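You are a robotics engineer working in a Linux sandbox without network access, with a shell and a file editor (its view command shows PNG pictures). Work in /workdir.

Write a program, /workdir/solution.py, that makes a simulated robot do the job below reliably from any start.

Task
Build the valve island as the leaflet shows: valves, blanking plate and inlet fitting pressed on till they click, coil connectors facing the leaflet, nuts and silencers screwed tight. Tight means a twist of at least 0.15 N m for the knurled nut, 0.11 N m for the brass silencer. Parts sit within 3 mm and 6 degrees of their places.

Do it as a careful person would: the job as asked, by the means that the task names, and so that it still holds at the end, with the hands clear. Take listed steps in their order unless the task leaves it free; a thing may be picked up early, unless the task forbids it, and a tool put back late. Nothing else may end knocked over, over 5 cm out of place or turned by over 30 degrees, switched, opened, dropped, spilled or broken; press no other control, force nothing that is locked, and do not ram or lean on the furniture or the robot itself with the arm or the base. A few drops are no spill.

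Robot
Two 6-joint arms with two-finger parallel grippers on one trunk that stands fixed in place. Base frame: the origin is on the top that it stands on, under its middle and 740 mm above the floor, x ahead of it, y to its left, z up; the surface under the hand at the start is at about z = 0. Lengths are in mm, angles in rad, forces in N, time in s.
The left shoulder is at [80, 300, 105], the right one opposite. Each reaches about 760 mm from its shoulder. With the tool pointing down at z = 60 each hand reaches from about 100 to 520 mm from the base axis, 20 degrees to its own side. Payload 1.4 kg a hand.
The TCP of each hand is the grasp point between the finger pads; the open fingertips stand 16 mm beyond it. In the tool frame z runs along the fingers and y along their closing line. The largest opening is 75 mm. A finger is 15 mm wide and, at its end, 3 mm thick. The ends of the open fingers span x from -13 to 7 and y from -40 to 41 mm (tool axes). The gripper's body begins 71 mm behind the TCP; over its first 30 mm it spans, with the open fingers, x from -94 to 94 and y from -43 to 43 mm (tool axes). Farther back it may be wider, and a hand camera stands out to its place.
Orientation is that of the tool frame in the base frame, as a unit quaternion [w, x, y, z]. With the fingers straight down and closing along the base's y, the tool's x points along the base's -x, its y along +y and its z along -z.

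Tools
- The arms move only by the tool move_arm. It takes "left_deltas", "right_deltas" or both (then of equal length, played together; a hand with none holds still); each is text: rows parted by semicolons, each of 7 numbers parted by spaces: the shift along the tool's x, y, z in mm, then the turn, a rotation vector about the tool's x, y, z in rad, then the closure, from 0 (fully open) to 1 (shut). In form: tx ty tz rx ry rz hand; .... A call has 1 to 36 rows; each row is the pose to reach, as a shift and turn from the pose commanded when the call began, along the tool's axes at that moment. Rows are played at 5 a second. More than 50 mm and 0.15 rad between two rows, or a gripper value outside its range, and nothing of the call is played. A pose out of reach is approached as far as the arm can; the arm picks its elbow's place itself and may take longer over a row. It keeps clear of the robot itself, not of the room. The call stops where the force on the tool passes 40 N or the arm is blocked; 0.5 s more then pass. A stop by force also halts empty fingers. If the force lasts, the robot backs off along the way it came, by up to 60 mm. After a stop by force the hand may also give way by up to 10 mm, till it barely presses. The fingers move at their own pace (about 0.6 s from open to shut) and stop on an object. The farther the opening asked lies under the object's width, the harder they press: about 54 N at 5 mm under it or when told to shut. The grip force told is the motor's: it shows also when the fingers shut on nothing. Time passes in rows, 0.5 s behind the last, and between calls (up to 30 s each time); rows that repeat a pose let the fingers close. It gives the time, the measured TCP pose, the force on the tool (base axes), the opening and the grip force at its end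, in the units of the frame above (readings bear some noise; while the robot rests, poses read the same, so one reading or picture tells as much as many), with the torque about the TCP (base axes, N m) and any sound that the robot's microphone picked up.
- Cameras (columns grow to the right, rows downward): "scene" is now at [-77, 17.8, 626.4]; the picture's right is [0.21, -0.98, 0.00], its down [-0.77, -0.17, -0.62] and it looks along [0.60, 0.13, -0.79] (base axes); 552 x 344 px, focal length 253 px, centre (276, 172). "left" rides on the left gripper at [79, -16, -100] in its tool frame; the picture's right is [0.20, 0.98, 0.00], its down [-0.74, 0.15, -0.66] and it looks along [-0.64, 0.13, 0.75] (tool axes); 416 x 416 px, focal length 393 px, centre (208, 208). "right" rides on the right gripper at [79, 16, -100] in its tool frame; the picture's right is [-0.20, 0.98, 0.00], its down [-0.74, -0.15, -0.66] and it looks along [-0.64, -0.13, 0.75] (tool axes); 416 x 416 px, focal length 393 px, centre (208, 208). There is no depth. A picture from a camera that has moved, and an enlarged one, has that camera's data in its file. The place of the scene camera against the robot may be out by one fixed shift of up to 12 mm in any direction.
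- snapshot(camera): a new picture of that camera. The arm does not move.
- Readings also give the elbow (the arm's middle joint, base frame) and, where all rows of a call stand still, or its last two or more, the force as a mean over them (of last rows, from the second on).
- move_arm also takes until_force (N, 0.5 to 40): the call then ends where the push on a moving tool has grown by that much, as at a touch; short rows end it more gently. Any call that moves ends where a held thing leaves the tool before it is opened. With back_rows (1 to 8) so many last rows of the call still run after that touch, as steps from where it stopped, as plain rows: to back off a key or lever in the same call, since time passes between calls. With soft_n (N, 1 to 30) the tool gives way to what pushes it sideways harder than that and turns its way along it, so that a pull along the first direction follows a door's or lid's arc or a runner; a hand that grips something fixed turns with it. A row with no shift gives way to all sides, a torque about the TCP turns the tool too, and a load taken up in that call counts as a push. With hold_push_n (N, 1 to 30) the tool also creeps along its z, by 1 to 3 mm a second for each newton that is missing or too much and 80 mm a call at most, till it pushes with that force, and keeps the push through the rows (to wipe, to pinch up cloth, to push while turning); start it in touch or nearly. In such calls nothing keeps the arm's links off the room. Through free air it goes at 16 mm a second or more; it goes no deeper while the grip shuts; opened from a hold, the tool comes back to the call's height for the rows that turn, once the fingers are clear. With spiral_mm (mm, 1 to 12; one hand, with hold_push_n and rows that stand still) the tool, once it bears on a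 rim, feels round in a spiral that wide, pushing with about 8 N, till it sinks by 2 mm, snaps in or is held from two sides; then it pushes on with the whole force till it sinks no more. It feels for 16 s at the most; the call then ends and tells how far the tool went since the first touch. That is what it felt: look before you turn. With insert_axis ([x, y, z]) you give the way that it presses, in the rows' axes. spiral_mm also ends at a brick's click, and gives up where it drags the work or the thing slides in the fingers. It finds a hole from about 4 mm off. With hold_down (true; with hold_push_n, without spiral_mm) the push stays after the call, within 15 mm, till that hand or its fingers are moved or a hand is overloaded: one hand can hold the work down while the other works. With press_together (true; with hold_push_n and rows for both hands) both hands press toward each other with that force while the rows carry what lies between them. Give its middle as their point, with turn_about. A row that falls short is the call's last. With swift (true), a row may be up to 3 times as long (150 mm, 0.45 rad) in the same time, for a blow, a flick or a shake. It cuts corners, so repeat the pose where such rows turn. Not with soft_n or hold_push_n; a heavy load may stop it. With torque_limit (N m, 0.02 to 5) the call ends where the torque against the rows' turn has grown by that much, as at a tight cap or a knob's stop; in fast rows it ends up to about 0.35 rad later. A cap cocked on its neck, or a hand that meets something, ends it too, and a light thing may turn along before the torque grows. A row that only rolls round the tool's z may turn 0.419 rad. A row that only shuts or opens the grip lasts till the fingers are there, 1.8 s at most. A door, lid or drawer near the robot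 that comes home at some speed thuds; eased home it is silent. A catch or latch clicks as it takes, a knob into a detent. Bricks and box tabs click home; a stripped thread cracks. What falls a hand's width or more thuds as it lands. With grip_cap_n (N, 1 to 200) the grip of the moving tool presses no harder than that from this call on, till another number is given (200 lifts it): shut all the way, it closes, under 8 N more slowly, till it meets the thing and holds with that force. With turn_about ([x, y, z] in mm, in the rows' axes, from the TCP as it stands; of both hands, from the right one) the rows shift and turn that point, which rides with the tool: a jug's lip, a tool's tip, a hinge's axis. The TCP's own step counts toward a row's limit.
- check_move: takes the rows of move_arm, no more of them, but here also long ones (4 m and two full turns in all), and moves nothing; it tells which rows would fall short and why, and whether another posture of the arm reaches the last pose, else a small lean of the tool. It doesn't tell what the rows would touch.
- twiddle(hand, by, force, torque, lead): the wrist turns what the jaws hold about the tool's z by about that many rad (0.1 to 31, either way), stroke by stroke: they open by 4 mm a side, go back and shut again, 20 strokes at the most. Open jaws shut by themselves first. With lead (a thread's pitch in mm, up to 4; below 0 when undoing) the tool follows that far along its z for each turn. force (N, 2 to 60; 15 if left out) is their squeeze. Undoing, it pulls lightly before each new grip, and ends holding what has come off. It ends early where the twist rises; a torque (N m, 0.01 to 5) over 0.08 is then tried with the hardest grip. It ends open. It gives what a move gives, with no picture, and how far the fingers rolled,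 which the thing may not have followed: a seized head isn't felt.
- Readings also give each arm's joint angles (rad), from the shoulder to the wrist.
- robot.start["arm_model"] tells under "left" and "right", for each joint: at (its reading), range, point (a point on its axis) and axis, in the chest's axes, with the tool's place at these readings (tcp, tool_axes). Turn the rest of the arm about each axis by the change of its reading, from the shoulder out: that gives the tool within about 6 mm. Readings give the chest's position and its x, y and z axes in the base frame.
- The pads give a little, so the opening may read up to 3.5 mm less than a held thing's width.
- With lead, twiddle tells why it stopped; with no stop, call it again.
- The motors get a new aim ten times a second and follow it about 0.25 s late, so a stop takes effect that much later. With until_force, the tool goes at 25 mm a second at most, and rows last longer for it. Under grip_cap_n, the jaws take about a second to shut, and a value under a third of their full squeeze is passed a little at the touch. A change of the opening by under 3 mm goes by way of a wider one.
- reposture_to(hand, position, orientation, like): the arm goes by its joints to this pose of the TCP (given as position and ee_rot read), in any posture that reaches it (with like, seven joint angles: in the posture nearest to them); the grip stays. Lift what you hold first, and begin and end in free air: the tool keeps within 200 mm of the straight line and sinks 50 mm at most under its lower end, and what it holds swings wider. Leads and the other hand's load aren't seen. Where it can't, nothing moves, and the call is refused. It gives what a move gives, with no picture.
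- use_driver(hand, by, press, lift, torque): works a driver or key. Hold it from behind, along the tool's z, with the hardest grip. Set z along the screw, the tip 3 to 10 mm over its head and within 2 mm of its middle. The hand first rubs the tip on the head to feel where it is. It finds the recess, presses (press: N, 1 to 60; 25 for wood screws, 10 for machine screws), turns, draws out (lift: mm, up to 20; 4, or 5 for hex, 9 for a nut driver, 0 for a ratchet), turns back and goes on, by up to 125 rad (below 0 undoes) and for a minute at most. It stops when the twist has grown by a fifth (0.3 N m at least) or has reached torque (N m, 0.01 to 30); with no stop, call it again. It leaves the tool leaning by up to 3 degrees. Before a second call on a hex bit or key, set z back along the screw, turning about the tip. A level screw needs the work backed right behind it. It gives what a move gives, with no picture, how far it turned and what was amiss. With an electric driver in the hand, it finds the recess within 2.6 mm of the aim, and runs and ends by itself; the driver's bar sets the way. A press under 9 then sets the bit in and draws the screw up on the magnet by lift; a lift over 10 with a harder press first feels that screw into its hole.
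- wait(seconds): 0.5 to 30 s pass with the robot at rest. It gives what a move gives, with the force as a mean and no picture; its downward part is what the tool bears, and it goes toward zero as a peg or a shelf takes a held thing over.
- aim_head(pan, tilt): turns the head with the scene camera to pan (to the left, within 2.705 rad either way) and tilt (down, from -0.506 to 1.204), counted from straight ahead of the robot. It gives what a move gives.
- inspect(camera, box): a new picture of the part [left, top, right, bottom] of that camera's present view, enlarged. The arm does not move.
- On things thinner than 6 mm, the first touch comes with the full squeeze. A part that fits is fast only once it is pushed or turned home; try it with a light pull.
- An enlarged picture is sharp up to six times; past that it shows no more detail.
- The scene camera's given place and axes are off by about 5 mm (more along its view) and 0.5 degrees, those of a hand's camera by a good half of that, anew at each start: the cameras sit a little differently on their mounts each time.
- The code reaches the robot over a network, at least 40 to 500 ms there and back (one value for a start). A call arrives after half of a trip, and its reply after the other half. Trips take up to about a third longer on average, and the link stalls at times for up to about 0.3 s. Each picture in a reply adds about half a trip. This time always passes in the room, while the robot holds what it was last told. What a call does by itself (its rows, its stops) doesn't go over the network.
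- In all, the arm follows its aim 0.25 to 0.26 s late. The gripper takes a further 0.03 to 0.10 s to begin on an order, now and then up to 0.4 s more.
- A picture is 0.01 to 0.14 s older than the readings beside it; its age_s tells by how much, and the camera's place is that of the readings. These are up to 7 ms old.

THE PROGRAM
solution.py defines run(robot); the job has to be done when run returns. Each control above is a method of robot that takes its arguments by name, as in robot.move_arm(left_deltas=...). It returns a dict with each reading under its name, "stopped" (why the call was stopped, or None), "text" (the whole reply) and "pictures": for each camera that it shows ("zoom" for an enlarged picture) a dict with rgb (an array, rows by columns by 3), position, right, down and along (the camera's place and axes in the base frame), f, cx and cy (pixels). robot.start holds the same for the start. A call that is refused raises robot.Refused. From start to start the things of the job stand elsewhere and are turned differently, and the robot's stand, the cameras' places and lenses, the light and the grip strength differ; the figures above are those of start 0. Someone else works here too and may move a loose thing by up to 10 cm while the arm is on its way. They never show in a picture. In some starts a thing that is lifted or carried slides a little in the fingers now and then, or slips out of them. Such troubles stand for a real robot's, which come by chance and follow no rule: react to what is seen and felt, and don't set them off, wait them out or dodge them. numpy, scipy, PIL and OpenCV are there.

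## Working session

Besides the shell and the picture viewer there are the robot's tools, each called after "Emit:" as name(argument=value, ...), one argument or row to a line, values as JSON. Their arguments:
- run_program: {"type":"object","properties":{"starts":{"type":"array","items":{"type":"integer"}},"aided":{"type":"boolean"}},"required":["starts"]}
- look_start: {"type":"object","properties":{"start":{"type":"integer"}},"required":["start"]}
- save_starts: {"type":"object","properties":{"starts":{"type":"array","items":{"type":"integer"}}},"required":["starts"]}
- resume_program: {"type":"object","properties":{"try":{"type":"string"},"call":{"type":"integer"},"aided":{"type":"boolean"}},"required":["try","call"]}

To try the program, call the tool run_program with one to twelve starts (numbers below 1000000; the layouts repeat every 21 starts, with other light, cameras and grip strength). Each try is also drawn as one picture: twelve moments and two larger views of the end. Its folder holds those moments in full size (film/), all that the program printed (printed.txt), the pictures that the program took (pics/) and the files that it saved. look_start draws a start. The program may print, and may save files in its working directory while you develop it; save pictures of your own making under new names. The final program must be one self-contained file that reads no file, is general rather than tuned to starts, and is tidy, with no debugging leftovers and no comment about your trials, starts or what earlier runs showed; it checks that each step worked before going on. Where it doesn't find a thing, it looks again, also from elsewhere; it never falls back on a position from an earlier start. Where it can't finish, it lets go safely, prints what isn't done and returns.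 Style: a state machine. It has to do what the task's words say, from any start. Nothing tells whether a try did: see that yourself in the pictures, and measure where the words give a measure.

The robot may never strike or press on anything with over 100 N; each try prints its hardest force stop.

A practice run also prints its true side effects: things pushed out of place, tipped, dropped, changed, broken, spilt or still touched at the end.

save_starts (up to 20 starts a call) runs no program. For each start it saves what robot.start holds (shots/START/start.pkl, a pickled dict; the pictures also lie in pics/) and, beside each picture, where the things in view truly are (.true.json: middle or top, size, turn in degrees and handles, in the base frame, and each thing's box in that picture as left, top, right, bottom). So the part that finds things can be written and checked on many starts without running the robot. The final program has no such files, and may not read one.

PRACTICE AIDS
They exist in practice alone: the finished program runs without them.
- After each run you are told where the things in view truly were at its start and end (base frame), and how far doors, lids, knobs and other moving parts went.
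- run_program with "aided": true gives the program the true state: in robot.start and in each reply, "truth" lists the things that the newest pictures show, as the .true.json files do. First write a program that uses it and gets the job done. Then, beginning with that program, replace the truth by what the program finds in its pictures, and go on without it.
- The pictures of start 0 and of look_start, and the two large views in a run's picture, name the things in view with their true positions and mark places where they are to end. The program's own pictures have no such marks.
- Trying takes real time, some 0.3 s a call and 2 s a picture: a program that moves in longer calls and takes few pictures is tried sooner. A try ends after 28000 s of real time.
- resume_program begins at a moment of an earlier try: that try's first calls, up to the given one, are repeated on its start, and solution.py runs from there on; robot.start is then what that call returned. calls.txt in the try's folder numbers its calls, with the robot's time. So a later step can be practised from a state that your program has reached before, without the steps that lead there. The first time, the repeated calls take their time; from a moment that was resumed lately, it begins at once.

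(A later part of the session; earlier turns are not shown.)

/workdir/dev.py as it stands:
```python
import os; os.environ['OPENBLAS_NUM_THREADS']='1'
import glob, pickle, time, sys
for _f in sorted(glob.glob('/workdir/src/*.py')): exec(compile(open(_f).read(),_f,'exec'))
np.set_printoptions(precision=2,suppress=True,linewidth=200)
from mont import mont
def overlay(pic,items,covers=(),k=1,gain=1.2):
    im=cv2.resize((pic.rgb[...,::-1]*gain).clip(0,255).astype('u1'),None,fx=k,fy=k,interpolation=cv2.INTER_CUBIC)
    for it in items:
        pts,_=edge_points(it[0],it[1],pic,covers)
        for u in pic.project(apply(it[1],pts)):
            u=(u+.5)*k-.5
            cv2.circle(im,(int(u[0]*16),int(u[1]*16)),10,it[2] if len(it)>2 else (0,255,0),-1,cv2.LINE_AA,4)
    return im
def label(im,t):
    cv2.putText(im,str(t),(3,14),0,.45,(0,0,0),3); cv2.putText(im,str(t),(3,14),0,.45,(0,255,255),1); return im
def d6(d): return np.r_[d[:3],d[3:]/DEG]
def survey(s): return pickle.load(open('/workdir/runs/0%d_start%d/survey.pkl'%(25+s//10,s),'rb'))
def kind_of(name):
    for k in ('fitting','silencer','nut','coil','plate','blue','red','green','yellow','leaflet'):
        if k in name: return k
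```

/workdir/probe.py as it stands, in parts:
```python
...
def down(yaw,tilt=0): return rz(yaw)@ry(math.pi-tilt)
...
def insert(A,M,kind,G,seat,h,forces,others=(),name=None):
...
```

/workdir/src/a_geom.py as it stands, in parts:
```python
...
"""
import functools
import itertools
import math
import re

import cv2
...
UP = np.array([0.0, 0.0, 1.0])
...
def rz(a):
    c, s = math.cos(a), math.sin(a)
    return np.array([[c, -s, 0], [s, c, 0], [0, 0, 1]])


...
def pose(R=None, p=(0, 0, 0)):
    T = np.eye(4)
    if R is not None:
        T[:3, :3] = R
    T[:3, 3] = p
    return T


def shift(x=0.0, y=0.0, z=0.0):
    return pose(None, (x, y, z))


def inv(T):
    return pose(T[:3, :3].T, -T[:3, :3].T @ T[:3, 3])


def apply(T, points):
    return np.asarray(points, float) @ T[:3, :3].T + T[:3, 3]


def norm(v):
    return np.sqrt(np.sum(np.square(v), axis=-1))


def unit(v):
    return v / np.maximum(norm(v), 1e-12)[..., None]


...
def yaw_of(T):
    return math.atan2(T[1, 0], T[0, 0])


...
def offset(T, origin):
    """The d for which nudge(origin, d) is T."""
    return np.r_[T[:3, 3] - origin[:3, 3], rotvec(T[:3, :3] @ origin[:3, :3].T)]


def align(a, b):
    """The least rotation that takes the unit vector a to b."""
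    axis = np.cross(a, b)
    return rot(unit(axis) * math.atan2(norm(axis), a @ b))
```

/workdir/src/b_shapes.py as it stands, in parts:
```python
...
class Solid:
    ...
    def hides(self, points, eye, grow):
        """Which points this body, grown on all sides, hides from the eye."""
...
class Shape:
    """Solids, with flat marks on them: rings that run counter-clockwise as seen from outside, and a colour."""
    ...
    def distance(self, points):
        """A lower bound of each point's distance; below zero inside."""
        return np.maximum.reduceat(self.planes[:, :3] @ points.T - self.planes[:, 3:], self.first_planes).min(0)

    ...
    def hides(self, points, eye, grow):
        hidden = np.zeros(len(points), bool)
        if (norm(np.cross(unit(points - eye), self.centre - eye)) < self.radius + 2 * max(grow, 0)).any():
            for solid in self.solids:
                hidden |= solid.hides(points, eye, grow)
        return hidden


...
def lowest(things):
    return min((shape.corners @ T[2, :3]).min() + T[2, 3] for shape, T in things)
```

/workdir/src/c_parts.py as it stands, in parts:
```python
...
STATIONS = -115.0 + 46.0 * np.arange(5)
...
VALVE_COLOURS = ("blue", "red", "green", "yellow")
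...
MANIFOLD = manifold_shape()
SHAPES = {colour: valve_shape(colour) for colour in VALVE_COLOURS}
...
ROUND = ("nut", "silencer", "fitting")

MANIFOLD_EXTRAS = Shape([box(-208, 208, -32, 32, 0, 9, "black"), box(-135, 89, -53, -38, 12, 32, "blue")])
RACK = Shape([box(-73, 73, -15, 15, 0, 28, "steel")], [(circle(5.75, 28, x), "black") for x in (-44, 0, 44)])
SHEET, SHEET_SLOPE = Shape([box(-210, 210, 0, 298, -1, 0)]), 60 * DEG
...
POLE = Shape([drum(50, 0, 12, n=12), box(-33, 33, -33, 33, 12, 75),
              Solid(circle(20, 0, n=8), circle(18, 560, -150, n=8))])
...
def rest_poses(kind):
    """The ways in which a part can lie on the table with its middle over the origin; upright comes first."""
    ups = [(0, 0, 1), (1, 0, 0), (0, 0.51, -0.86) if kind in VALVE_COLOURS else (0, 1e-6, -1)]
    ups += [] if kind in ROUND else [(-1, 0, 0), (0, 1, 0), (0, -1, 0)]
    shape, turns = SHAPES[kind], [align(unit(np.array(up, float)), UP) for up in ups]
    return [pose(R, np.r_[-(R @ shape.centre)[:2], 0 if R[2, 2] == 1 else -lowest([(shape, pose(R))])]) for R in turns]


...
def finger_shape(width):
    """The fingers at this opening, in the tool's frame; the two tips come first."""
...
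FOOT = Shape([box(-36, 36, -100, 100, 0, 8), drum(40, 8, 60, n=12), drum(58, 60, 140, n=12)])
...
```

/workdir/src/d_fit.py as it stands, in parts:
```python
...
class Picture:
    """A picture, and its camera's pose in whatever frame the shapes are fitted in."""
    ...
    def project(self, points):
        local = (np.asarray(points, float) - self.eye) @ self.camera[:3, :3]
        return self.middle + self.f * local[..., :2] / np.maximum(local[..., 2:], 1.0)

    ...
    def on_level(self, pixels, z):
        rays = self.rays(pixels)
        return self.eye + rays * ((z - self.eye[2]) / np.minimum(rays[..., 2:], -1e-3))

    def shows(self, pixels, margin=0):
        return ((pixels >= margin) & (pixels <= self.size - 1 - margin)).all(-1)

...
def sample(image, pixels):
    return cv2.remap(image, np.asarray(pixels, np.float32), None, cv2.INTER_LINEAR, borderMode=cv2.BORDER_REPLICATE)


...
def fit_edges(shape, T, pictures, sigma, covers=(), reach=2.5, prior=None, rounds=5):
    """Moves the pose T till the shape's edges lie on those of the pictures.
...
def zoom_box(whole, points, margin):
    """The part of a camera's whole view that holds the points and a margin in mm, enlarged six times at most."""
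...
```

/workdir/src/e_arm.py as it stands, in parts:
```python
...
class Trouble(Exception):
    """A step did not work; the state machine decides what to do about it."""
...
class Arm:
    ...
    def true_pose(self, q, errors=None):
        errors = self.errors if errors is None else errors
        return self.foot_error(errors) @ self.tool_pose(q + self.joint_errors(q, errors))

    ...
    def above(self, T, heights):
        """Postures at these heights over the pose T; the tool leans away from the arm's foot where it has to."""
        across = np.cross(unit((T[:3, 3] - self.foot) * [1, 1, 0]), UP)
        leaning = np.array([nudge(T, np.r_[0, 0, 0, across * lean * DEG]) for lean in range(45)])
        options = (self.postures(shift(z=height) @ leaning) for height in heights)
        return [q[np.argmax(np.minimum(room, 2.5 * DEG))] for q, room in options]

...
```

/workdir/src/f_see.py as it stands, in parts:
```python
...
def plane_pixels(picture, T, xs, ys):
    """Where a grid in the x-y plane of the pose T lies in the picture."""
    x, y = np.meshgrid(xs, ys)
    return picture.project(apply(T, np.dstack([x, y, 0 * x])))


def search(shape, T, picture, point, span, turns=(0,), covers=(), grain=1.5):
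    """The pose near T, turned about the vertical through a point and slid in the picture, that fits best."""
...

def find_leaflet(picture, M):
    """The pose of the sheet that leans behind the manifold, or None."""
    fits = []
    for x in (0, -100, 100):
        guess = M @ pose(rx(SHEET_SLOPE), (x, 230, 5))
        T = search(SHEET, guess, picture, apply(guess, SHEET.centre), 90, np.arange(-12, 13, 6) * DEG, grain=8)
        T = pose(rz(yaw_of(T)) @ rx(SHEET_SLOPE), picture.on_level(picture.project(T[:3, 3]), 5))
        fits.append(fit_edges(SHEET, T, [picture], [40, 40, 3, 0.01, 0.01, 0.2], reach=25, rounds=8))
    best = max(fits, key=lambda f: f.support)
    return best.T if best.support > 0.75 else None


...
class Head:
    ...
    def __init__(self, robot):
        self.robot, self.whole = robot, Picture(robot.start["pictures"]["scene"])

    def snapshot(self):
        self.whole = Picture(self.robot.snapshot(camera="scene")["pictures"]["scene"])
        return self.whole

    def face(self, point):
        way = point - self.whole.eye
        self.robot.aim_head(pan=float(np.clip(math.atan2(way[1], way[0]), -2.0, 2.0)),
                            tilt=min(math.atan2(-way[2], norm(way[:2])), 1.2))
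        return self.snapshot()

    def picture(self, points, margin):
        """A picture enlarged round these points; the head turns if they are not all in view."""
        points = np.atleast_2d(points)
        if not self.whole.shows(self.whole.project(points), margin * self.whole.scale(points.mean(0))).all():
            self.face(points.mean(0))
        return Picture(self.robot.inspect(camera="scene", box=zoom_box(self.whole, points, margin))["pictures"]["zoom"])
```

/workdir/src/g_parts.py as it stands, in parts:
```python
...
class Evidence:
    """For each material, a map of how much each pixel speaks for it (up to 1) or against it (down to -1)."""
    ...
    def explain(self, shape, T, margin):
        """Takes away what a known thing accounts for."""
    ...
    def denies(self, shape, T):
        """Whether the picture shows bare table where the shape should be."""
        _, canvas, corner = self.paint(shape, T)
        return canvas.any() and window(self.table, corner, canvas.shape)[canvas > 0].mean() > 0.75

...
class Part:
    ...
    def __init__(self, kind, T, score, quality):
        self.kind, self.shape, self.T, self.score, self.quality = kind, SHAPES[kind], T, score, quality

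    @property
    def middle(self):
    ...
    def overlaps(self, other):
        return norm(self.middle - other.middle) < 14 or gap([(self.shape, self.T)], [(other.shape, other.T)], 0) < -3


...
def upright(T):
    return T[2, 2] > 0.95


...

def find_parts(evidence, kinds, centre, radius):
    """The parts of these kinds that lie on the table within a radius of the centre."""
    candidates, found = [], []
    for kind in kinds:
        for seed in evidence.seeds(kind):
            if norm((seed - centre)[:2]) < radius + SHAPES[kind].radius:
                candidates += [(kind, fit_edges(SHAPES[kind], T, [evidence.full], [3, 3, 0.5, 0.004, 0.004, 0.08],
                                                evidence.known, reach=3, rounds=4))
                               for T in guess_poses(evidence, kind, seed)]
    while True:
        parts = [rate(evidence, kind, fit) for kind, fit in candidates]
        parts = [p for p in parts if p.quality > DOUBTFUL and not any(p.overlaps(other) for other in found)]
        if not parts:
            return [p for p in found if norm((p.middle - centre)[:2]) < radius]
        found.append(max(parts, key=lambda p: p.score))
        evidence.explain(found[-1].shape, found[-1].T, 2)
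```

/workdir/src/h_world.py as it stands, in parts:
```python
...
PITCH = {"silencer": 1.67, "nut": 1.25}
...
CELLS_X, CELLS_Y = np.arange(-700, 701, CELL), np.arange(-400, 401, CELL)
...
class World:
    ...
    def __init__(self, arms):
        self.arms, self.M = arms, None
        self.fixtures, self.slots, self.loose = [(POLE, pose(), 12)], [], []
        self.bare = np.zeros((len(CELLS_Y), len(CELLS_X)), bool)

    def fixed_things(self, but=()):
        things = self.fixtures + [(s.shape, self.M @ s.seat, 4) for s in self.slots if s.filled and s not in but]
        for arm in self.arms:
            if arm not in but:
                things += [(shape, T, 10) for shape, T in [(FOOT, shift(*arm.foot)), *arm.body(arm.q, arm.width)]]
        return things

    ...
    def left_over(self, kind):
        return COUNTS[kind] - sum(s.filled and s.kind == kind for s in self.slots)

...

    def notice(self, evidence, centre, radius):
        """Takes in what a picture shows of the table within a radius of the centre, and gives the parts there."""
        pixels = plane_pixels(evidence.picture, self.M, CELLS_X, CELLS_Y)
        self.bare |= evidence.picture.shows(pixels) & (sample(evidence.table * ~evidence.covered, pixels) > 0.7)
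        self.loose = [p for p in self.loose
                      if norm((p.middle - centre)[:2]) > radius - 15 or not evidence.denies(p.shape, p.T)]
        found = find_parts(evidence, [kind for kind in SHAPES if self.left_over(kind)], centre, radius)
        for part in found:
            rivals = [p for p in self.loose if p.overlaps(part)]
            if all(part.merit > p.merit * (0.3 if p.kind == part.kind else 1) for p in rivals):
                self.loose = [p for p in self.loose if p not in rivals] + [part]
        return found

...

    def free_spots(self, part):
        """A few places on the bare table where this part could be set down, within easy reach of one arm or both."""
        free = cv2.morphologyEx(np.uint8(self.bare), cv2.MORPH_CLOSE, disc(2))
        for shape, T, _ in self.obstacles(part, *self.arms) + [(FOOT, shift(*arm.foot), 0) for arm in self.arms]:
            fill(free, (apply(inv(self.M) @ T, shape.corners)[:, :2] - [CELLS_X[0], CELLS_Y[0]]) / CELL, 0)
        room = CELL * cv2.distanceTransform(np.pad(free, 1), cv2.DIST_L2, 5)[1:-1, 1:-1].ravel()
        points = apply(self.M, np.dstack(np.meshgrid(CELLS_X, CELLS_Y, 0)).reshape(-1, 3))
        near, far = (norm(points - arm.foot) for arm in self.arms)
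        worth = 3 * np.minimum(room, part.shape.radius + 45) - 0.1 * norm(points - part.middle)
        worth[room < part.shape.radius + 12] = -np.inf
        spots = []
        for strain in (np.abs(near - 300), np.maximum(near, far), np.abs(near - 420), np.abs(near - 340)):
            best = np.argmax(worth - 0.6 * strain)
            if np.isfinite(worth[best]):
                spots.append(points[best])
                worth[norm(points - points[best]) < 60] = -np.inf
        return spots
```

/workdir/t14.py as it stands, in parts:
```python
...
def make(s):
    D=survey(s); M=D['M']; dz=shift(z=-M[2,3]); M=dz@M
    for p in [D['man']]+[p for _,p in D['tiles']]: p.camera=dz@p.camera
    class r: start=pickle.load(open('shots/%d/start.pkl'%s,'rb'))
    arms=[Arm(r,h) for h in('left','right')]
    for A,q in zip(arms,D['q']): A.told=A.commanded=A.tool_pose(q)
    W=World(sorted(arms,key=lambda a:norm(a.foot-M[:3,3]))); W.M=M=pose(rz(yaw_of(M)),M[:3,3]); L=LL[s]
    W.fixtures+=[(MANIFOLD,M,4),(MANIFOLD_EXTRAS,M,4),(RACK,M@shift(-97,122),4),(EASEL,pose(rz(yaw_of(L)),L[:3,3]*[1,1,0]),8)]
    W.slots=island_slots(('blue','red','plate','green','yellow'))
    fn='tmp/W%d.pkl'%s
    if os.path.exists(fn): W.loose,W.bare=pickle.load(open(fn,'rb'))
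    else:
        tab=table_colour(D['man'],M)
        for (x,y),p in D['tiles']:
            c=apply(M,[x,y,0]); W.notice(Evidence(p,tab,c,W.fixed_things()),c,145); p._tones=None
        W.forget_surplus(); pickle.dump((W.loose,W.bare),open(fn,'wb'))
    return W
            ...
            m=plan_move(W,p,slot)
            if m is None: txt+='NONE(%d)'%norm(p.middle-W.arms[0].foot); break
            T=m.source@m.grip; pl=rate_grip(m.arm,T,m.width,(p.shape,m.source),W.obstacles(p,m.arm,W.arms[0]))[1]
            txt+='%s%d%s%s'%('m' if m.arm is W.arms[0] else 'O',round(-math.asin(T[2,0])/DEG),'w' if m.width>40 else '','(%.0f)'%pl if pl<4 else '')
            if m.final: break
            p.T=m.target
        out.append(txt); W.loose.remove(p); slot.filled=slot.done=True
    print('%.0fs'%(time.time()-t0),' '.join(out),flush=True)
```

View /workdir/tmp/a.png

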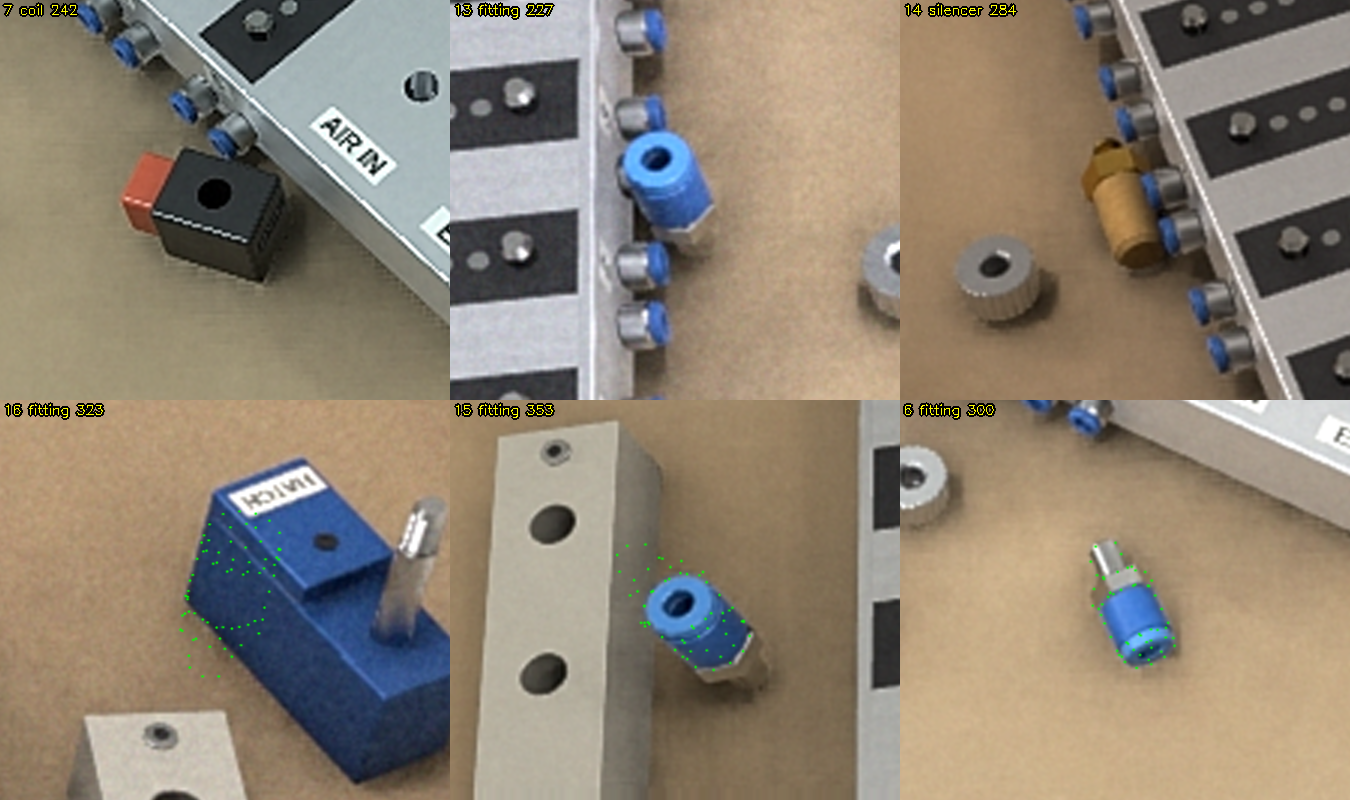

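```bash
cd /workdir; cp -r src tmp/src_old; python3 - <<'E'
def sub(fn,a,b,n=1):
    s=open(fn).read(); assert s.count(a)>=1,(fn,a); open(fn,'w').write(s.replace(a,b))
sub('src/a_geom.py','import functools\nimport itertools\nimport math\nimport re\n','import enum\nimport functools\nimport itertools\nimport math\n')
sub('src/a_geom.py','''def align(a, b):''','''def spun_like(T, model):
    """T turned about its own z till its x lies as near as it can to that of the model."""
    return T @ pose(rz(yaw_of(inv(T) @ model)))


def align(a, b):''')
# head
sub('src/f_see.py','''        self.robot, self.whole = robot, Picture(robot.start["pictures"]["scene"])

    def snapshot(self):
        self.whole = Picture(self.robot.snapshot(camera="scene")["pictures"]["scene"])
        return self.whole

    def face(self, point):
        way = point - self.whole.eye
        self.robot.aim_head(pan=float(np.clip(math.atan2(way[1], way[0]), -2.0, 2.0)),
                            tilt=min(math.atan2(-way[2], norm(way[:2])), 1.2))
        return self.snapshot()
''','''        self.robot, self.whole = robot, Picture(robot.start["pictures"]["scene"])
        self.correction, self.table = pose(), None

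    def placed(self, data):
        picture = Picture(data)
        picture.camera = self.correction @ picture.camera
        return picture

    def face(self, point):
        way = point - self.whole.eye
        self.robot.aim_head(pan=float(np.clip(math.atan2(way[1], way[0]), -2.0, 2.0)),
                            tilt=min(math.atan2(-way[2], norm(way[:2])), 1.2))
        self.whole = self.placed(self.robot.snapshot(camera="scene")["pictures"]["scene"])
        return self.whole
''')
sub('src/f_see.py','''        return Picture(self.robot.inspect(camera="scene", box=zoom_box(self.whole, points, margin))["pictures"]["zoom"])''',
'''        reply = self.robot.inspect(camera="scene", box=zoom_box(self.whole, points, margin))
        return self.placed(reply["pictures"]["zoom"])''')
sub('src/f_see.py','''def find_leaflet(picture, M):''','''def fit_manifold(picture, rough):
    """The manifold's pose from one that spot_manifold gave, or None."""
    fits = [fit_edges(MANIFOLD, rough @ pose(rz(turn)) @ shift(-STATIONS[2]), [picture], [20, 20, 1, 0.005, 0.005, 0.1],
                      reach=12, rounds=7) for turn in (0, math.pi)]
    best = max(fits, key=lambda f: f.support)
    trace("manifold", [f.support for f in fits])
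    return best.T if best.support > 0.6 else None


def on_table(T, picture, point):
    """T levelled, and moved along the line of sight to one of its points till it stands on the table."""
    R = rz(yaw_of(T))
    return pose(R, picture.on_level(picture.project(apply(T, point)), point[2]) - R @ point)


def find_rack(picture, M):
    """The pose of the empty rack that is screwed down between the manifold and the leaflet, or None."""
    top, fits = RACK.high * UP, []
    for x in (-100, 0, 100):
        guess = M @ shift(x, 120)
        T = on_table(search(RACK, guess, picture, apply(guess, top), 55, grain=3), picture, top)
        fits.append(fit_edges(RACK, T, [picture], [10, 10, 0.5, 0.003, 0.003, 0.05], reach=6))
    best = max(fits, key=lambda f: f.support)
    trace("rack", [f.support for f in fits], (inv(M) @ best.T)[:3, 3])
    return best.T if best.support > 0.6 else None


def find_leaflet(picture, M):''')
sub('src/g_parts.py','''        self.kind, self.shape, self.T, self.score, self.quality = kind, SHAPES[kind], T, score, quality
''','''        self.kind, self.shape, self.T, self.score, self.quality = kind, SHAPES[kind], T, score, quality
        self.checked = False
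''')
sub('src/g_parts.py','''def find_parts(evidence, kinds, centre, radius):
    """The parts of these kinds that lie on the table within a radius of the centre."""''','''def find_parts(evidence, kinds, centre, radius):
    """The parts of these kinds that lie on the table and reach to within a radius of the centre."""''')
sub('src/g_parts.py','return [p for p in found if norm((p.middle - centre)[:2]) < radius]','return found')
sub('src/g_parts.py','evidence.explain(found[-1].shape, found[-1].T, 2)','evidence.explain(found[-1].shape, found[-1].T, 2)\n\n')
sub('src/c_parts.py','''MANIFOLD_EXTRAS = Shape([box(-208, 208, -32, 32, 0, 9, "black"), box(-135, 89, -53, -38, 12, 32, "blue")])''',
'''MANIFOLD_BASE, OUTLETS = Shape([box(-208, 208, -32, 32, 0, 9, "black")]), Shape([box(-135, 89, -53, -38, 12, 32, "blue")])''')
s=open('src/h_world.py').read().lstrip('\n')
a=s.index('    def notice('); b=s.index('    def free_spots')
s=s[:a]+'''    def notice(self, picture, table, centre, span):
        """Takes in what a picture shows of the table within a square round the centre, and gives the parts there."""
        def in_view(part):
            inside = np.abs((part.middle - centre) @ self.M[:3, :2]).max() < span
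            return inside and picture.shows(picture.project(apply(part.T, part.shape.corners))).all()

        evidence = Evidence(picture, table, centre, self.fixed_things() + [(OUTLETS, self.M, 2)])
        pixels = plane_pixels(evidence.picture, self.M, CELLS_X, CELLS_Y)
        self.bare |= evidence.picture.shows(pixels) & (sample(evidence.table * ~evidence.covered, pixels) > 0.7)
        self.loose = [p for p in self.loose if not (in_view(p) and evidence.denies(p.shape, p.T))]
        found = list(filter(in_view, find_parts(evidence, list(filter(self.left_over, SHAPES)), centre, 1.4 * span)))
        for part in found:
            rivals = [p for p in self.loose if p.overlaps(part)]
            if all(part.merit > p.merit * (0.5 if p.kind == part.kind else 1) for p in rivals):
                self.loose = [p for p in self.loose if p not in rivals] + [part]
        return [p for p in found if p in self.loose]

    def forget_surplus(self):
        """Keeps as many of each kind as there must be; what a close look did not find before counts less."""
        ranked = sorted(self.loose, key=lambda p: -p.quality / (1 + sum(map(p.overlaps, self.not_found))))
        self.loose = [p for kind in SHAPES for p in [p for p in ranked if p.kind == kind][:self.left_over(kind)]]

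'''+s[b:]
s=s.replace("self.fixtures, self.slots, self.loose = [(POLE, pose(), 12)], [], []","self.fixtures, self.slots, self.loose, self.not_found = [(POLE, pose(), 12)], [], [], []")
open('src/h_world.py','w').write(s)
E
tail -c 200 src/g_parts.py | cat -A | tail -5; cat >> dev.py <<'E'
def trace(*a):
    if os.environ.get('V'): print(*a)
def show(*a,**k): pass
E
python3 - <<'E'
s=open('/workdir/t14.py').read()
s=s.replace("(MANIFOLD_EXTRAS,M,4),(RACK,M@shift(-97,122),4)","(MANIFOLD_BASE,M,4),(RACK,find_rack(D['man'],M) if find_rack(D['man'],M) is not None else M@shift(-97,122),4)")
s=s.replace("W.notice(Evidence(p,tab,c,W.fixed_things()),c,145)","W.notice(p,tab,c,112)")
open('/workdir/t14.py','w').write(s)
E
cat > t15.py <<'E'
from t14 import *
os.environ['V']='1'
for s in range(20):
    D=survey(s); dz=shift(z=-D['M'][2,3]); M=dz@D['M']; p=D['man']; p.camera=dz@p.camera
    print(s,end=' '); find_rack(p,pose(rz(yaw_of(M)),M[:3,3]))
E
python3 t15.py | sed 's/np.float64//g; s/\(\.[0-9][0-9]\)[0-9]*/\1/g'; cat runs/020_start33/calls.txt | head -12; grep -m3 -n "#" runs/020_start33/log.txt | cut -c1-200; grep -n "def extra" -A8 lib.py; grep -n "def log" -A4 lib.py
```

```text
            return found$
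        found.append(max(parts, key=lambda p: p.score))$
        evidence.explain(found[-1].shape, found[-1].T, 2)$
$
$
0 rack [(0.65), (0.68), (0.30)] [-96.51 123.86   0.04]
1 rack [(0.81), (0.56), (0.27)] [-96.78 122.1    0.11]
2 rack [(0.84), (0.43), (0.39)] [-101.08  123.      0.06]
3 rack [(0.74), (0.46), (0.38)] [-100.61  123.38    0.04]
4 rack [(0.81), (0.50), (0.46)] [-103.12  121.67    0.08]
5 rack [(0.92), (0.47), (0.30)] [-100.71  123.28    0.07]
6 rack [(0.66), (0.43), (0.33)] [-98.47 120.56   0.1 ]
7 rack [(0.82), (0.59), (0.25)] [-95.48 120.07   0.02]
8 rack [(0.85), (0.85), (0.24)] [-95.06 121.01   0.07]
9 rack [(0.9), (0.41), (0.36)] [-99.21 122.9    0.02]
10 rack [(0.67), (0.42), (0.32)] [-101.98  123.84    0.02]
11 rack [(0.97), (0.97), (0.29)] [-96.39 123.39   0.04]
12 rack [(0.91), (0.55), (0.38)] [-96.05 123.09   0.04]
13 rack [(0.72), (0.42), (0.39)] [-101.87  123.42    0.04]
14 rack [(0.83), (0.65), (0.28)] [-96.   122.63   0.04]
15 rack [(0.95), (0.66), (0.17)] [-102.02  122.3     0.04]
16 rack [(0.66), (0.62), (0.52)] [-96.89 123.19   0.01]
17 rack [(0.77), (0.40), (0.39)] [-101.03  123.2     0.08]
18 rack [(0.67), (0.52), (0.39)] [-102.26  124.41    0.04]
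19 rack [(0.66), (0.49), (0.30)] [-101.48  123.57    0.01]
1 0.9 s reposture_to
2 3.9 s move_arm
3 4.2 s inspect
4 4.6 s inspect
5 5.1 s snapshot
6 7.4 s move_arm
7 7.7 s snapshot
8 9.8 s move_arm
9 10.1 s snapshot
10 13.5 s move_arm
11 16.5 s move_arm
12 16.8 s inspect
1:   #1 reposture_to {} t 0.9 F [-0.3, -0.1, -0.4] M [0.01, 0.02, -0.01] w 75.0 0.0 
2:   #2 move_arm {} t 3.9 F [-2.2, 1.5, -0.9] M [0.01, 0.0, -0.05] w 75.0 0.1 
6:   #6 move_arm {} t 7.4 F [-3.3, 0.7, -1.7] M [-0.1, 0.0, 0.03] w 75.0 0.0 
73:def extra(r): return ' | '.join(l for l in r['text'].split('\n') if not l.startswith(('right_','left_','chest','head','time_s')) and 'joints allow' not in l)
74-def jac(h,q):
75-    T=fk(h,q); J=np.zeros((6,6))
76-    for j in range(6):
77-        U=fk(h,q+np.eye(6)[j]*1e-5); J[:,j]=np.r_[U[:3,3]-T[:3,3],rotvec(U[:3,:3]@T[:3,:3].T)]/1e-5
78-    return J
79-def fused(h,r):
80-    q=joints(h,r);T=fk(h,q);U=tool(h,r);e=np.r_[U[:3,3]-T[:3,3],rotvec(U[:3,:3]@T[:3,:3].T)]
81-    w=np.r_[[1/.07]*3,[1/.0008]*3];J=jac(h,q)*w[:,None]
70:def log(*a):
71-    if not _F: _F.append(open('log.txt','w'))
72-    print(*a,file=_F[0],flush=True)
73-def extra(r): return ' | '.join(l for l in r['text'].split('\n') if not l.startswith(('right_','left_','chest','head','time_s')) and 'joints allow' not in l)
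74-def jac(h,q):
```

```bash
cd /workdir; sed -i 's/RACK = Shape(\[box(-73, 73, -15, 15, 0, 28, "steel")\], \[(circle(5.75, 28, x)/RACK = Shape([box(-73, 73, -15, 15, 0, 26, "steel")], [(circle(5.75, 26, x)/' src/c_parts.py
cat > src/i_plan.py <<'E'
# ----------------------------------------------------------------------------------------------------------
# Planning: ways for an arm, and the grips that bring a part to its place
# ----------------------------------------------------------------------------------------------------------

PAD, TIP = np.array([-2.0, 0.0, 8.0]), np.array([1.0, 0.0, 16.0])
SELF_MARGIN, TRAVEL_MARGIN = 10.0, 15.0
FOLDED = np.array([0.0, -14.0, 110.0, 82.0, 0.0, 0.0]) * DEG

# Where the pads may take a part: the axis that they close along, the point between them, the width, and a penalty.
VALVE_HOLDS = [(0, (0, -4, 16), 26, 0), (0, (0, -20, 22), 26, 1.5), (0, (0, 20, 19), 26, 2), (0, (0, -27, 28), 26, 5),
               (0, (0, 27, 24), 26, 5), (1, (0, 0, 17), 70, 8), (2, (0, -16, 17), 34, 1)]
HOLDS = {
    "plate": [(0, (0, 0, 12.5), 26, 0), (0, (0, -20, 12.5), 26, 2), (0, (0, 20, 12.5), 26, 2), (0, (0, 0, 8), 26, 1),
              (0, (0, 0, 4), 26, 1), (1, (0, 0, 12.5), 70, 8), (1, (0, 0, 4), 70, 8), (2, (0, 0, 8), 16, 1)],
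    "coil": [(0, (0, -6, 14), 24, 0), (0, (0, -6, 21), 24, 1), (0, (0, -16, 24), 24, 4), (1, (0, 0, 14), 44, 3),
             (2, (0, -8, 14), 28, 1)],
    "nut": [(0, (0, 0, 12), 22, 0), (0, (0, 0, 8), 22, 1), (0, (0, 0, 5), 22, 2), (2, (0, 0, 8), 16, 4)],
    "silencer": [(0, (0, 0, 27), 16, 0), (0, (0, 0, 35), 16, 1.5), (0, (0, 3, 27), 16, 2), (0, (0, -3, 27), 16, 2),
                 (2, (0, 0, 21.5), 43, 5)],
    "fitting": [(0, (0, 0, 28), 17.5, 0), (0, (0, 0, 34), 17.5, 1.5), (0, (0, 3, 29), 17.5, 2),
                (0, (0, -3, 29), 17.5, 2), (2, (0, 0, 20), 40, 5)],
    **{colour: VALVE_HOLDS for colour in VALVE_COLOURS},
}


def pointing_down(yaw, tilt=0.0):
    """The tool's orientation with its fingers down, their ends swung by tilt toward the heading yaw."""
    return rz(yaw) @ ry(math.pi - tilt)


def bearing(arm, point):
    return math.atan2(*(point - arm.foot)[1::-1])


def clearance(arm, q, obstacles, opening=None, most=TRAVEL_MARGIN):
    """How far the arm and its load keep off the obstacles and off the arm itself; bulky links count 3 mm less."""
    body = arm.body(q, arm.width if opening is None else opening)
    front = body[:1] + ([(arm.load.shape, body[0][1] @ arm.load.T)] if arm.load and opening is None else [])
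    own = gap(front + body[1:3], [(FOOT, shift(*arm.foot)), body[5]], SELF_MARGIN)
    if own < SELF_MARGIN:
        return own - SELF_MARGIN
    return min(gap(front, obstacles, most), gap(body[1:], obstacles, most + 3) - 3, lowest(body[1:]) - 3)


def height(arm, q):
    """Of the lowest point of the hand and its load."""
    hand = arm.body(q, arm.width)[:3]
    return lowest(hand + ([(arm.load.shape, hand[0][1] @ arm.load.T)] if arm.load else []))


def plan_route(arm, goal, obstacles):
    """Joint postures that take the arm to the goal: up by the shoulder, across, if need be folded, and down."""
    def lifted(q, level):
        while height(arm, q) < level and q[1] > -45 * DEG:
            q = q - np.eye(6)[1] * DEG
        return q

    def least_clearance(route, enough):
        least = TRAVEL_MARGIN
        for a, b in zip([start] + route, route):
            for q in np.linspace(a, b, int(np.abs(b - a) @ [600, 600, 400, 250, 180, 130] / 35) + 2)[1:]:
                least = min(least, clearance(arm, q, obstacles), height(arm, q))
                if least < enough:
                    return least
        return least

    start, routes = arm.q, []
    for level in (85, 135, 190):
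        routes.append([lifted(start, level), lifted(goal, level), goal])
    for route, roll in itertools.product(routes[:2], (0, -90 * DEG, 90 * DEG)):
        routes.append([route[0], *(np.r_[q[0], FOLDED[1:5], roll] for q in (start, goal)), *route[1:]])
    if norm(offset(arm.true_pose(goal), arm.tool)[:2]) < 60:
        routes.insert(0, [goal])
    wanted = min(min(clearance(arm, q, obstacles), height(arm, q)) for q in (start, goal)) - 2
    for enough in (wanted, min(wanted - 2, 6)):
        for route in routes:
            if least_clearance(route, enough) >= enough:
                return route
    raise Trouble(f"no clear way for the {arm.side} arm")


def plan_view(arm, target, obstacles, distance=220, roll=0.0):
    """A posture from which the hand's camera looks down on the target past the fingers, as steeply as it can."""
    sight = unit(arm.mount[:3, 2] - 0.2 * arm.mount[:3, 1])
    poses, costs = [], []
    for tilt, sway, twist, stretch in itertools.product(range(0, 66, 5), (0, -20, 20), (0, -40, 40, -90, 90),
                                                        (1, 1.25, 1.6, 2)):
        R = pointing_down(bearing(arm, target), tilt * DEG) @ rx(sway * DEG) @ rz(roll + twist * DEG)
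        poses.append(pose(R, target - R @ (arm.mount[:3, 3] + distance * stretch * sight)))
        costs.append(math.acos(-R[2] @ sight) / DEG + 40 * stretch + 0.6 * abs(sway) + 0.5 * abs(twist))
    postures, room = arm.postures(np.array(poses))
    options = []
    for i in np.argsort(costs):
        q, eye = postures[i], apply(poses[i], arm.mount[:3, 3])
        if options and costs[i] > min(options)[0]:
            break
        if room[i] > 3 * DEG and height(arm, q) > 85 and clearance(arm, q, obstacles, most=25) >= 25:
            hidden = any(shape.hides(apply(inv(T), [target]), apply(inv(T), eye), -1)[0] for shape, T, _ in obstacles)
            options.append((costs[i] + 70 * hidden, i))
    if not options:
        raise Trouble(f"no view for the {arm.side} hand")
    return postures[min(options)[1]]


@functools.lru_cache(maxsize=None)
def grips(kind):
    """All ways to hold a part: the tool's poses in the part's frame, the widths and the penalties."""
    found = []
    for axis, point, width, penalty in HOLDS[kind]:
        for side in (1,) if kind in ROUND and axis == 0 else (1, -1):
            y, z = side * np.eye(3)[axis], np.eye(3)[axis - 1]
            for turn in np.arange(36) * 10 * DEG:
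                tool = pose(np.c_[np.cross(y, z), y, z] @ ry(turn), point) @ shift(*-PAD)
                found.append((tool, width, penalty))
    return tuple(np.array(column) for column in zip(*found))


def off_the_table(tools):
    """Which of these poses of the tool keep the hand's camera, heel and fingertips above the table."""
    points, least = np.array([[90, 0, -115, 1], [-99, 0, -58, 1], [7, 0, 16, 1], [-4, 0, 16, 1]]), [19, 5, -1.5, -1.5]
    return (tools[..., 2, :] @ points.T > least).all(-1)


def rate_grip(arm, tool, width, part, obstacles):
    """The best opening for fingers that come down round a (shape, pose), and the play that they then have."""
    q, high = arm.above(tool, (0, 40))
    if gap(arm.body(q, width)[1:3], [part], 4) < 4:
        return width, 0.0
    options = []
    for spare in (9, 6, 4, 2.5):
        opening = min(width + 2 * spare, FULL_OPENING)
        play = min((opening - width) / 2, clearance(arm, q, obstacles, opening, 9))
        if options and play <= options[-1][1] and opening < options[-1][0]:
            break
        options.append((opening, play))
    opening, play = options[-1]
    return opening, min(play, clearance(arm, high, obstacles, opening, 9))


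class Move:
    """An arm takes a part that lies at `source` with the tool at `grip` in the part's frame, and brings it to `target`."""

    def __init__(self, arm, grip, width, play, source, target, final):
        self.arm, self.grip, self.width, self.play = arm, grip, width, play
        self.source, self.target, self.final = source, target, final


def plan_move(world, part, slot, aside=False, coming=()):
    """The first move of the cheapest series that brings a part to its slot, or None.

    Between two moves the part is set down, to be taken anew from another side or by the other arm.
    aside: the first move has to end on a free spot of the table.
    coming: things that are not there yet, but are to count as obstacles.
    """
    tools, widths, penalties = grips(part.kind)
    stops = [part.T, world.M @ slot.seat]
    for spot, rest in itertools.product(world.free_spots(part), rest_poses(part.kind)[:1 if upright(part.T) else None]):
        yaws = [0] if part.kind in ROUND and abs(rest[2, 2]) > 0.9 else np.arange(12) * 30 * DEG
        stops += [pose(rz(yaw), spot) @ rest for yaw in yaws]
    spins = np.array([pose(rz(a)) for a in np.arange(24 if part.kind in ROUND else 1) * 15 * DEG])
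    hands = (np.array(stops)[:, None] @ spins)[:, :, None] @ tools

    # A stable part may be let go askew, where the hand would otherwise meet the table.
    askew = np.zeros(hands.shape[:3])
    for _ in range(0 if upright(part.T) or part.kind in ("silencer", "fitting") else 2):
        low = ~off_the_table(hands) & (np.arange(len(stops)) > 1)[:, None, None]
        askew += low
        for side in (-1, 1):
            chosen = low & (side * hands[..., 2, 0] > 0.4)
            hands[chosen] = shift(z=2) @ hands[chosen] @ pose(ry(-side * 10 * DEG), PAD) @ shift(*-PAD)

    usable = (np.abs(hands[..., 2, 1]) < 0.14) & (hands[..., 2, 2] < -0.45) & off_the_table(hands)
    usable[1] &= slot.kind not in PITCH or widths < 30
    rise = np.zeros(hands.shape)
    rise[1, ..., 2, 3] = slot.meets_at + 8
    costs = np.full((len(world.arms), *usable.shape), np.inf)
    for arm, cost in zip(world.arms, costs):
        room = np.minimum(arm.postures(hands[usable])[1], arm.postures((hands + rise)[usable])[1]) / DEG
        cost[usable] = np.where(room > 2.5, np.clip(7 - room, 0, None) ** 2 / 8, np.inf)
        if slot.kind in PITCH:
            first_stroke = np.cumprod([np.isfinite(np.roll(cost[1], k, 0)) for k in range(12)], 0).sum(0)
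            cost[1] += 20 / (1 + first_stroke)
        cost += 4 * hands[..., 2, 0] ** 2 + penalties + 2 * askew + 4 * (arm is not world.arms[0])
        cost += np.clip(4 - (hands[..., 2, :] @ [*TIP, 1]), 0, None)

    # Nearness to other things is dear to reckon, so it is added only for the grips of the series that looks best.
    plays = {}
    for _ in range(300):
        series = cheapest_series(np.where(askew > 0, np.inf, costs), costs, aside)
        if series is None:
            return None
        if plays.keys() >= set(series):
            (a, _, _, g), (_, stop, _, _) = series[:2]
            source, target = (hands[index[1:]] @ inv(tools[g]) for index in series[:2])
            return Move(world.arms[a], tools[g], widths[g], plays[series[0]], source, target, stop == 1)
        for index in set(series) - plays.keys():
            arm, hand, g = world.arms[index[0]], hands[index[1:]], index[3]
            obstacles = [*world.obstacles(part, arm, world.arms[0]), *coming]
            play = plays[index] = rate_grip(arm, hand, widths[g], (part.shape, hand @ inv(tools[g])), obstacles)[1]
            costs[index] += max(0.0, 7 - play) ** 2 / 3 if play > 1.2 else np.inf
            costs[index] += 6 * sum(norm(offset(hand, T) * [1, 1, 1, 50, 50, 50]) < 15 for T in world.failed_poses)
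    return None


def cheapest_series(taking, leaving, aside):
    """Indices (arm, stop, spin, grip), by turns of taking and leaving the part, from stop 0 to stop 1; or None."""
    take, leave = taking.min(2), leaving.min(2)
    to_go = [np.where(np.arange(take.shape[1]) == 1, 0, np.inf)]
    for _ in range(3):
        holding = (leave + to_go[-1][:, None]).min(1, keepdims=True)
        to_go.append(np.minimum(to_go[-1], 8 + (take + holding).min((0, 2))))
    to_go[-1][:1 + aside] = np.inf
    series, stop = [], 0
    while stop != 1:
        onward = leave + to_go.pop()[:, None]
        total = take[:, stop] + onward.min(1)
        if not np.isfinite(total.min()):
            return None
        a, g = np.unravel_index(total.argmin(), total.shape)
        series.append((a, stop, taking[a, stop, :, g].argmin(), g))
        stop = onward[a, :, g].argmin()
        series.append((a, stop, leaving[a, stop, :, g].argmin(), g))
    return series


def plan_touch(arm, points, orientations, opening, obstacles):
    """The first orientation with which the fingertips can bear down on each of the points, or None.

    Gives the tool's pose at the first point, and the point of the tool that touches.
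    """
    corners = np.vstack([s.corners for s in finger_shape(opening).solids[:2]])
    for R in orientations:
        heights = corners @ R[2]
        contact = corners[heights < heights.min() + 0.8].mean(0)
        tools = np.array([pose(R, point - R @ contact) for point in points])
        postures, room = arm.postures(shift(z=8) @ tools)
        if min(room.min(), arm.postures(tools)[1].min()) > 1.5 * DEG:
            if all(clearance(arm, q, obstacles, opening, 3) >= 3 for q in postures):
                return tools[0], contact
    return None


def plan_slide(world, part):
    """How closed fingers can slide a part toward an arm and into the open: arm, tool's pose, contact and shift."""
    column = part.middle * [1, 1, 0] + np.arange(0, 150, 0.25)[:, None] * UP
    top = column[np.argmin(part.shape.distance(apply(inv(part.T), column)).clip(0) - 0.01 * column[:, 2])]
    others = world.obstacles(part, *world.arms)
    ways = []
    for heading in np.arange(24) * 15 * DEG:
        steps = np.arange(0, 121, 8)[:, None] * rz(heading)[:, 0]
        gaps = np.array([gap([(part.shape, shift(*step) @ part.T)], others) for step in steps])
        clear = np.minimum.accumulate(gaps) >= min(gaps[0], 8)
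        for arm, (step, room) in itertools.product(world.arms, list(zip(steps[clear], gaps[clear]))[3:]):
            strain = max(abs(norm(top + step - arm.foot) - 350) - 150, 0)
            ways.append((0.5 * strain - room + 0.1 * norm(step) + 10 * (arm is not world.arms[0]), arm, step))
    for _, arm, step in sorted(ways, key=lambda way: way[0])[:30]:
        orientations = [pointing_down(bearing(arm, top) + sway * DEG, tilt * DEG) @ rz(roll * DEG)
                        for tilt in range(0, 81, 4) for sway in (0, -20, 20) for roll in (0, -90, 90)]
        touch = plan_touch(arm, (top, top + step / 2, top + step), orientations, 0, others)
        if touch:
            return arm, *touch, step
    return None


def plan_strokes(arm, centre, drop, opening, obstacles):
    """The longest clockwise run of tool poses that have their pads round a point and can sink with it by drop."""
    runs = []
    for tilt in (0, 8, 15, 22, 30, 40):
        yaws = bearing(arm, centre) + np.arange(105, -106, -7.5) * DEG
        tools = np.array([pose(pointing_down(yaw, tilt * DEG), centre) @ shift(*-PAD) for yaw in yaws])
        postures, room = arm.postures(shift(z=-drop) @ tools)
        room = np.minimum(room, arm.postures(tools)[1])
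        usable = [r > 2 * DEG and clearance(arm, q, obstacles, opening, 3) >= 2 for q, r in zip(postures, room)]
        for good, run in itertools.groupby(range(len(tools)), usable.__getitem__):
            run = tools[list(run)]
            runs.append((good * len(run) - 0.15 * tilt, run))
    worth, run = max(runs, key=lambda r: r[0])
    if worth <= 0:
        raise Trouble("no room to turn")
    return run


E
python3 - <<'E'
def sub(fn,a,b,n=1):
    s=open(fn).read(); assert s.count(a)>=1,(fn,a); open(fn,'w').write(s.replace(a,b))
sub('/workdir/src/h_world.py',"self.fixtures, self.slots, self.loose, self.not_found = [(POLE, pose(), 12)], [], [], []","self.fixtures, self.slots, self.loose = [(POLE, pose(), 12)], [], []\n        self.not_found, self.failed_poses = [], []")
sub('/workdir/t14.py',"""            if m is None: txt+='NONE(%d)'%norm(p.middle-W.arms[0].foot); break
""","""            if m is None:
                txt+='NONE(%d)'%norm(p.middle-W.arms[0].foot); d=plan_slide(W,p)
                if d is None: txt+='!!!'; break
                txt+='S%d/%d'%(math.acos(-d[1][2,2])/DEG,norm(d[3])); p.T=shift(*d[3])@p.T; continue
""")
sub('/workdir/t14.py',"        out.append(txt);","""        if slot.kind in PITCH:
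            r=plan_strokes(W.arms[0],apply(W.M@slot.seat,[0,0,20 if slot.kind=='nut' else 30]),8,32,W.obstacles(p,W.arms[0])); txt+='[%d/%d]'%(len(r)*7.5-7.5,round(math.acos(-r[0][2,2])/DEG))
        out.append(txt);""")
E
bash e13 2>&1| grep -v "\[\] missed \[\]" | tail -20; (python3 t14.py 0 1 2 3 4 5 6 7 8 9 > tmp/o1 2>&1 & python3 t14.py 10 11 12 13 14 15 16 17 18 19 > tmp/o2 2>&1; wait); cat tmp/o1 tmp/o2 | tail -20
```

```text
1 13.7s [] missed [nut]
2 11.4s [] missed [nut, nut]
6 8.8s [] missed [blue, plate, green, nut]
15 14.1s [REST fitting 0.33] missed []
16 12.8s [FALSE fitting 0.31] missed [coil, fitting]
19 10.2s [REST nut 0.11] missed []
0 missing [] 6s sil:m30[150/15] sil:m0[210/0] fit:m0 pla:NONE(729)S52/120NONE(609)S24/120m20w(2) blu:m0m10 red:m30 gre:NONE(483)S0/32m10 yel:NONE(706)S48/112m40 coi:m20 coi:m20 coi:m10 coi:m30 nut:m30[22/22] nut:m20(3)[45/8] nut:m10[195/8] nut:m40[210/8]
1 missing ['nut'] 5s sil:m10[210/0] sil:m0[210/0] fit:m0 pla:m20m0 blu:m40 red:NONE(711)S48/120m40 gre:m10m0 yel:m30m10 coi:m10m10 coi:m0m10 coi:m10m10 coi:m0m10 nut:m30[150/8] nut:m10[195/8] nut:m30[210/0]
2 missing ['nut'] 4s sil:m0[210/0] sil:m0[210/0] fit:m0 pla:m30m0 blu:O10 red:m-10 gre:m10m0 yel:m0m10 coi:NONE(438)S0/72m0m10 coi:m-20m10 coi:m20 coi:m20m10 nut:m10[210/0] nut:m20[210/0]
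3 missing [] 3s sil:m-10[210/0] sil:m30[165/22] fit:m0 pla:m0m0 blu:m0 red:m0m10 gre:m0 yel:m0m10 coi:m10 coi:m10 coi:m30 coi:m20m20 nut:m10[210/0] nut:m10[210/8] nut:m30[165/8] nut:NONE(698)S48/120m30[75/8]
4 missing [] 4s sil:m0[210/0] sil:m30[210/8] fit:m0 pla:m0m0 blu:m0(4) red:m10 gre:m0 yel:m0m10 coi:m10 coi:m10 coi:m20 coi:m40(2)m10 nut:m0[210/0] nut:m20[210/0] nut:m40[210/8] nut:m50[165/8]
5 missing [] 20s sil:m0[210/0] sil:m20[150/15] fit:m0 pla:m10 blu:m0 red:m0m10 gre:O0m0 yel:m10 coi:m-10wm10 coi:m20m10 coi:NONE(681)S40/120m30m10 coi:NONE(733)S56/120NONE(623)S27/120m20m20 nut:NONE(434)!!![210/0] nut:m10[210/8] nut:m30[150/8] nut:m40[60/8]
6 missing ['blue', 'green', 'yellow', 'plate', 'nut'] 3s sil:m0[210/0] sil:m10[210/0] fit:m-30 red:m0 coi:O30m10 coi:m0 coi:m10 coi:m10 nut:m0[210/0] nut:m0[210/0] nut:m20[210/0]
7 missing [] 7s sil:m0[210/0] sil:m30[210/0] fit:m0 pla:m0(2) blu:m0m0 red:m30m10 gre:m50 yel:m40m10 coi:NONE(242)S0/40m10 coi:m10 coi:m20m10 coi:m0m10 nut:m10[195/8] nut:m10[210/8] nut:m30[210/0] nut:m30[210/0]
8 missing [] 5s sil:m20[165/15] sil:m0[210/0] fit:m-30 pla:NONE(611)S24/120m0 blu:NONE(677)S40/96m30 red:m10 gre:m10m0 yel:NONE(746)S59/120m50w(2)m10 coi:m-30m20 coi:m20 coi:m10 coi:m-10m10 nut:m40[22/15] nut:m30[105/8] nut:m20[210/8] nut:m20[210/0]
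9 missing [] 6s sil:m0[210/0] sil:m0[210/0] fit:m0 pla:m40m0 blu:m10 red:m0w(2) gre:m0 yel:O20m10 coi:m10m10 coi:m10 coi:m20 coi:m10 nut:m0[210/0] nut:m40[210/0] nut:m20[210/0] nut:m30[210/0]
10 missing [] 5s sil:m30[210/0] sil:m20[210/8] fit:m0 pla:m0 blu:m10m0 red:m50(2) gre:m0 yel:m10 coi:m10 coi:m10m10 coi:m20 coi:m30m10 nut:m50[210/0] nut:m20[210/0] nut:m10[195/8] nut:m20[150/8]
11 missing [] 5s sil:m0(4)m-30[210/0] sil:m20[210/0] fit:m0 pla:m0m0 blu:m0 red:NONE(741)S59/120m50w(2) gre:NONE(707)S48/120m30 yel:m40m10 coi:m0m10 coi:m10 coi:m0 coi:m0m0 nut:m-20[195/8] nut:m10[210/0] nut:m0[210/0] nut:m0[210/0]
12 missing [] 6s sil:m20[150/22] sil:m50[210/0] fit:m0 pla:m20m0 blu:m10 red:m10 gre:NONE(595)S20/119m30(4) yel:NONE(758)S64/120NONE(639)S32/120m20m10 coi:O40w(1)m20 coi:m10m20 coi:m10 coi:m30 nut:m-30(4)[22/22] nut:m20[15/8] nut:m10[195/8] nut:m10[210/8]
13 missing [] 11s sil:m0[210/0] sil:m0[210/0] fit:NONE(227)S0/40m0 pla:m0m0 blu:m0(3)m0 red:m0m10 gre:m-20(2)m0 yel:m10 coi:m-10w(3)m10 coi:m10 coi:m20 coi:m50m10 nut:m0[210/0] nut:m0[210/0] nut:m10[210/0] nut:m40[210/8]
14 missing [] 13s sil:m-10wm40[210/0] sil:m0[210/0] fit:m0 pla:NONE(750)S59/120m40w(2)m0 blu:m0 red:m50m10 gre:m40w(2)m0 yel:m0 coi:m10wm20 coi:m10 coi:m10 coi:m0 nut:m10[165/8] nut:m-20(3)[210/8] nut:m0[210/0] nut:m0[210/0]
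15 missing [] 4s sil:m0[210/0] sil:m10[210/0] fit:m40(2) pla:m10 blu:m30 red:m0m10 gre:O30m0 yel:m10 coi:m10 coi:m0 coi:m20 coi:m40m10 nut:m0[210/0] nut:m0[210/0] nut:m10[210/0] nut:m20[210/8]
16 missing ['coil'] 10s sil:m0[210/0] sil:m0[90/0] fit:NONE(466)S4/64m0 pla:m40m0 blu:m0 red:m0 gre:m0 yel:m0m0 coi:m10 coi:m10 coi:m10 nut:m0[210/0] nut:m0[210/0] nut:m0[210/0] nut:O50[210/0]
17 missing [] 4s sil:m0[210/0] sil:m20[210/0] fit:m0 pla:m0 blu:m0(2) red:m20m10 gre:m10 yel:m10 coi:m0m10 coi:m30m10 coi:m10 coi:m10m10 nut:m10[210/0] nut:m10[210/0] nut:m10[210/0] nut:m40[210/8]
18 missing [] 11s sil:m0[210/0] sil:m20[210/8] fit:m-10 pla:m30m0 blu:O-10 red:m0m10 gre:m0 yel:m10 coi:m-20m10 coi:m20 coi:NONE(655)S36/120m20wm10 coi:NONE(696)S44/120m30 nut:m10[210/0] nut:NONE(403)S0/24m0[210/0] nut:m-10[210/8] nut:m30[180/8]
19 missing ['nut'] 21s sil:m0[210/0] sil:m0[210/0] fit:m0 pla:m30m0 blu:m0m0 red:m10 gre:m0 yel:m0m10 coi:m30 coi:m10 coi:m10 coi:NONE(691)S44/120m30 nut:NONE(388)!!![210/0] nut:m20[210/0] nut:m10[210/0] nut:NONE(701)S44/120m30[210/8]
```

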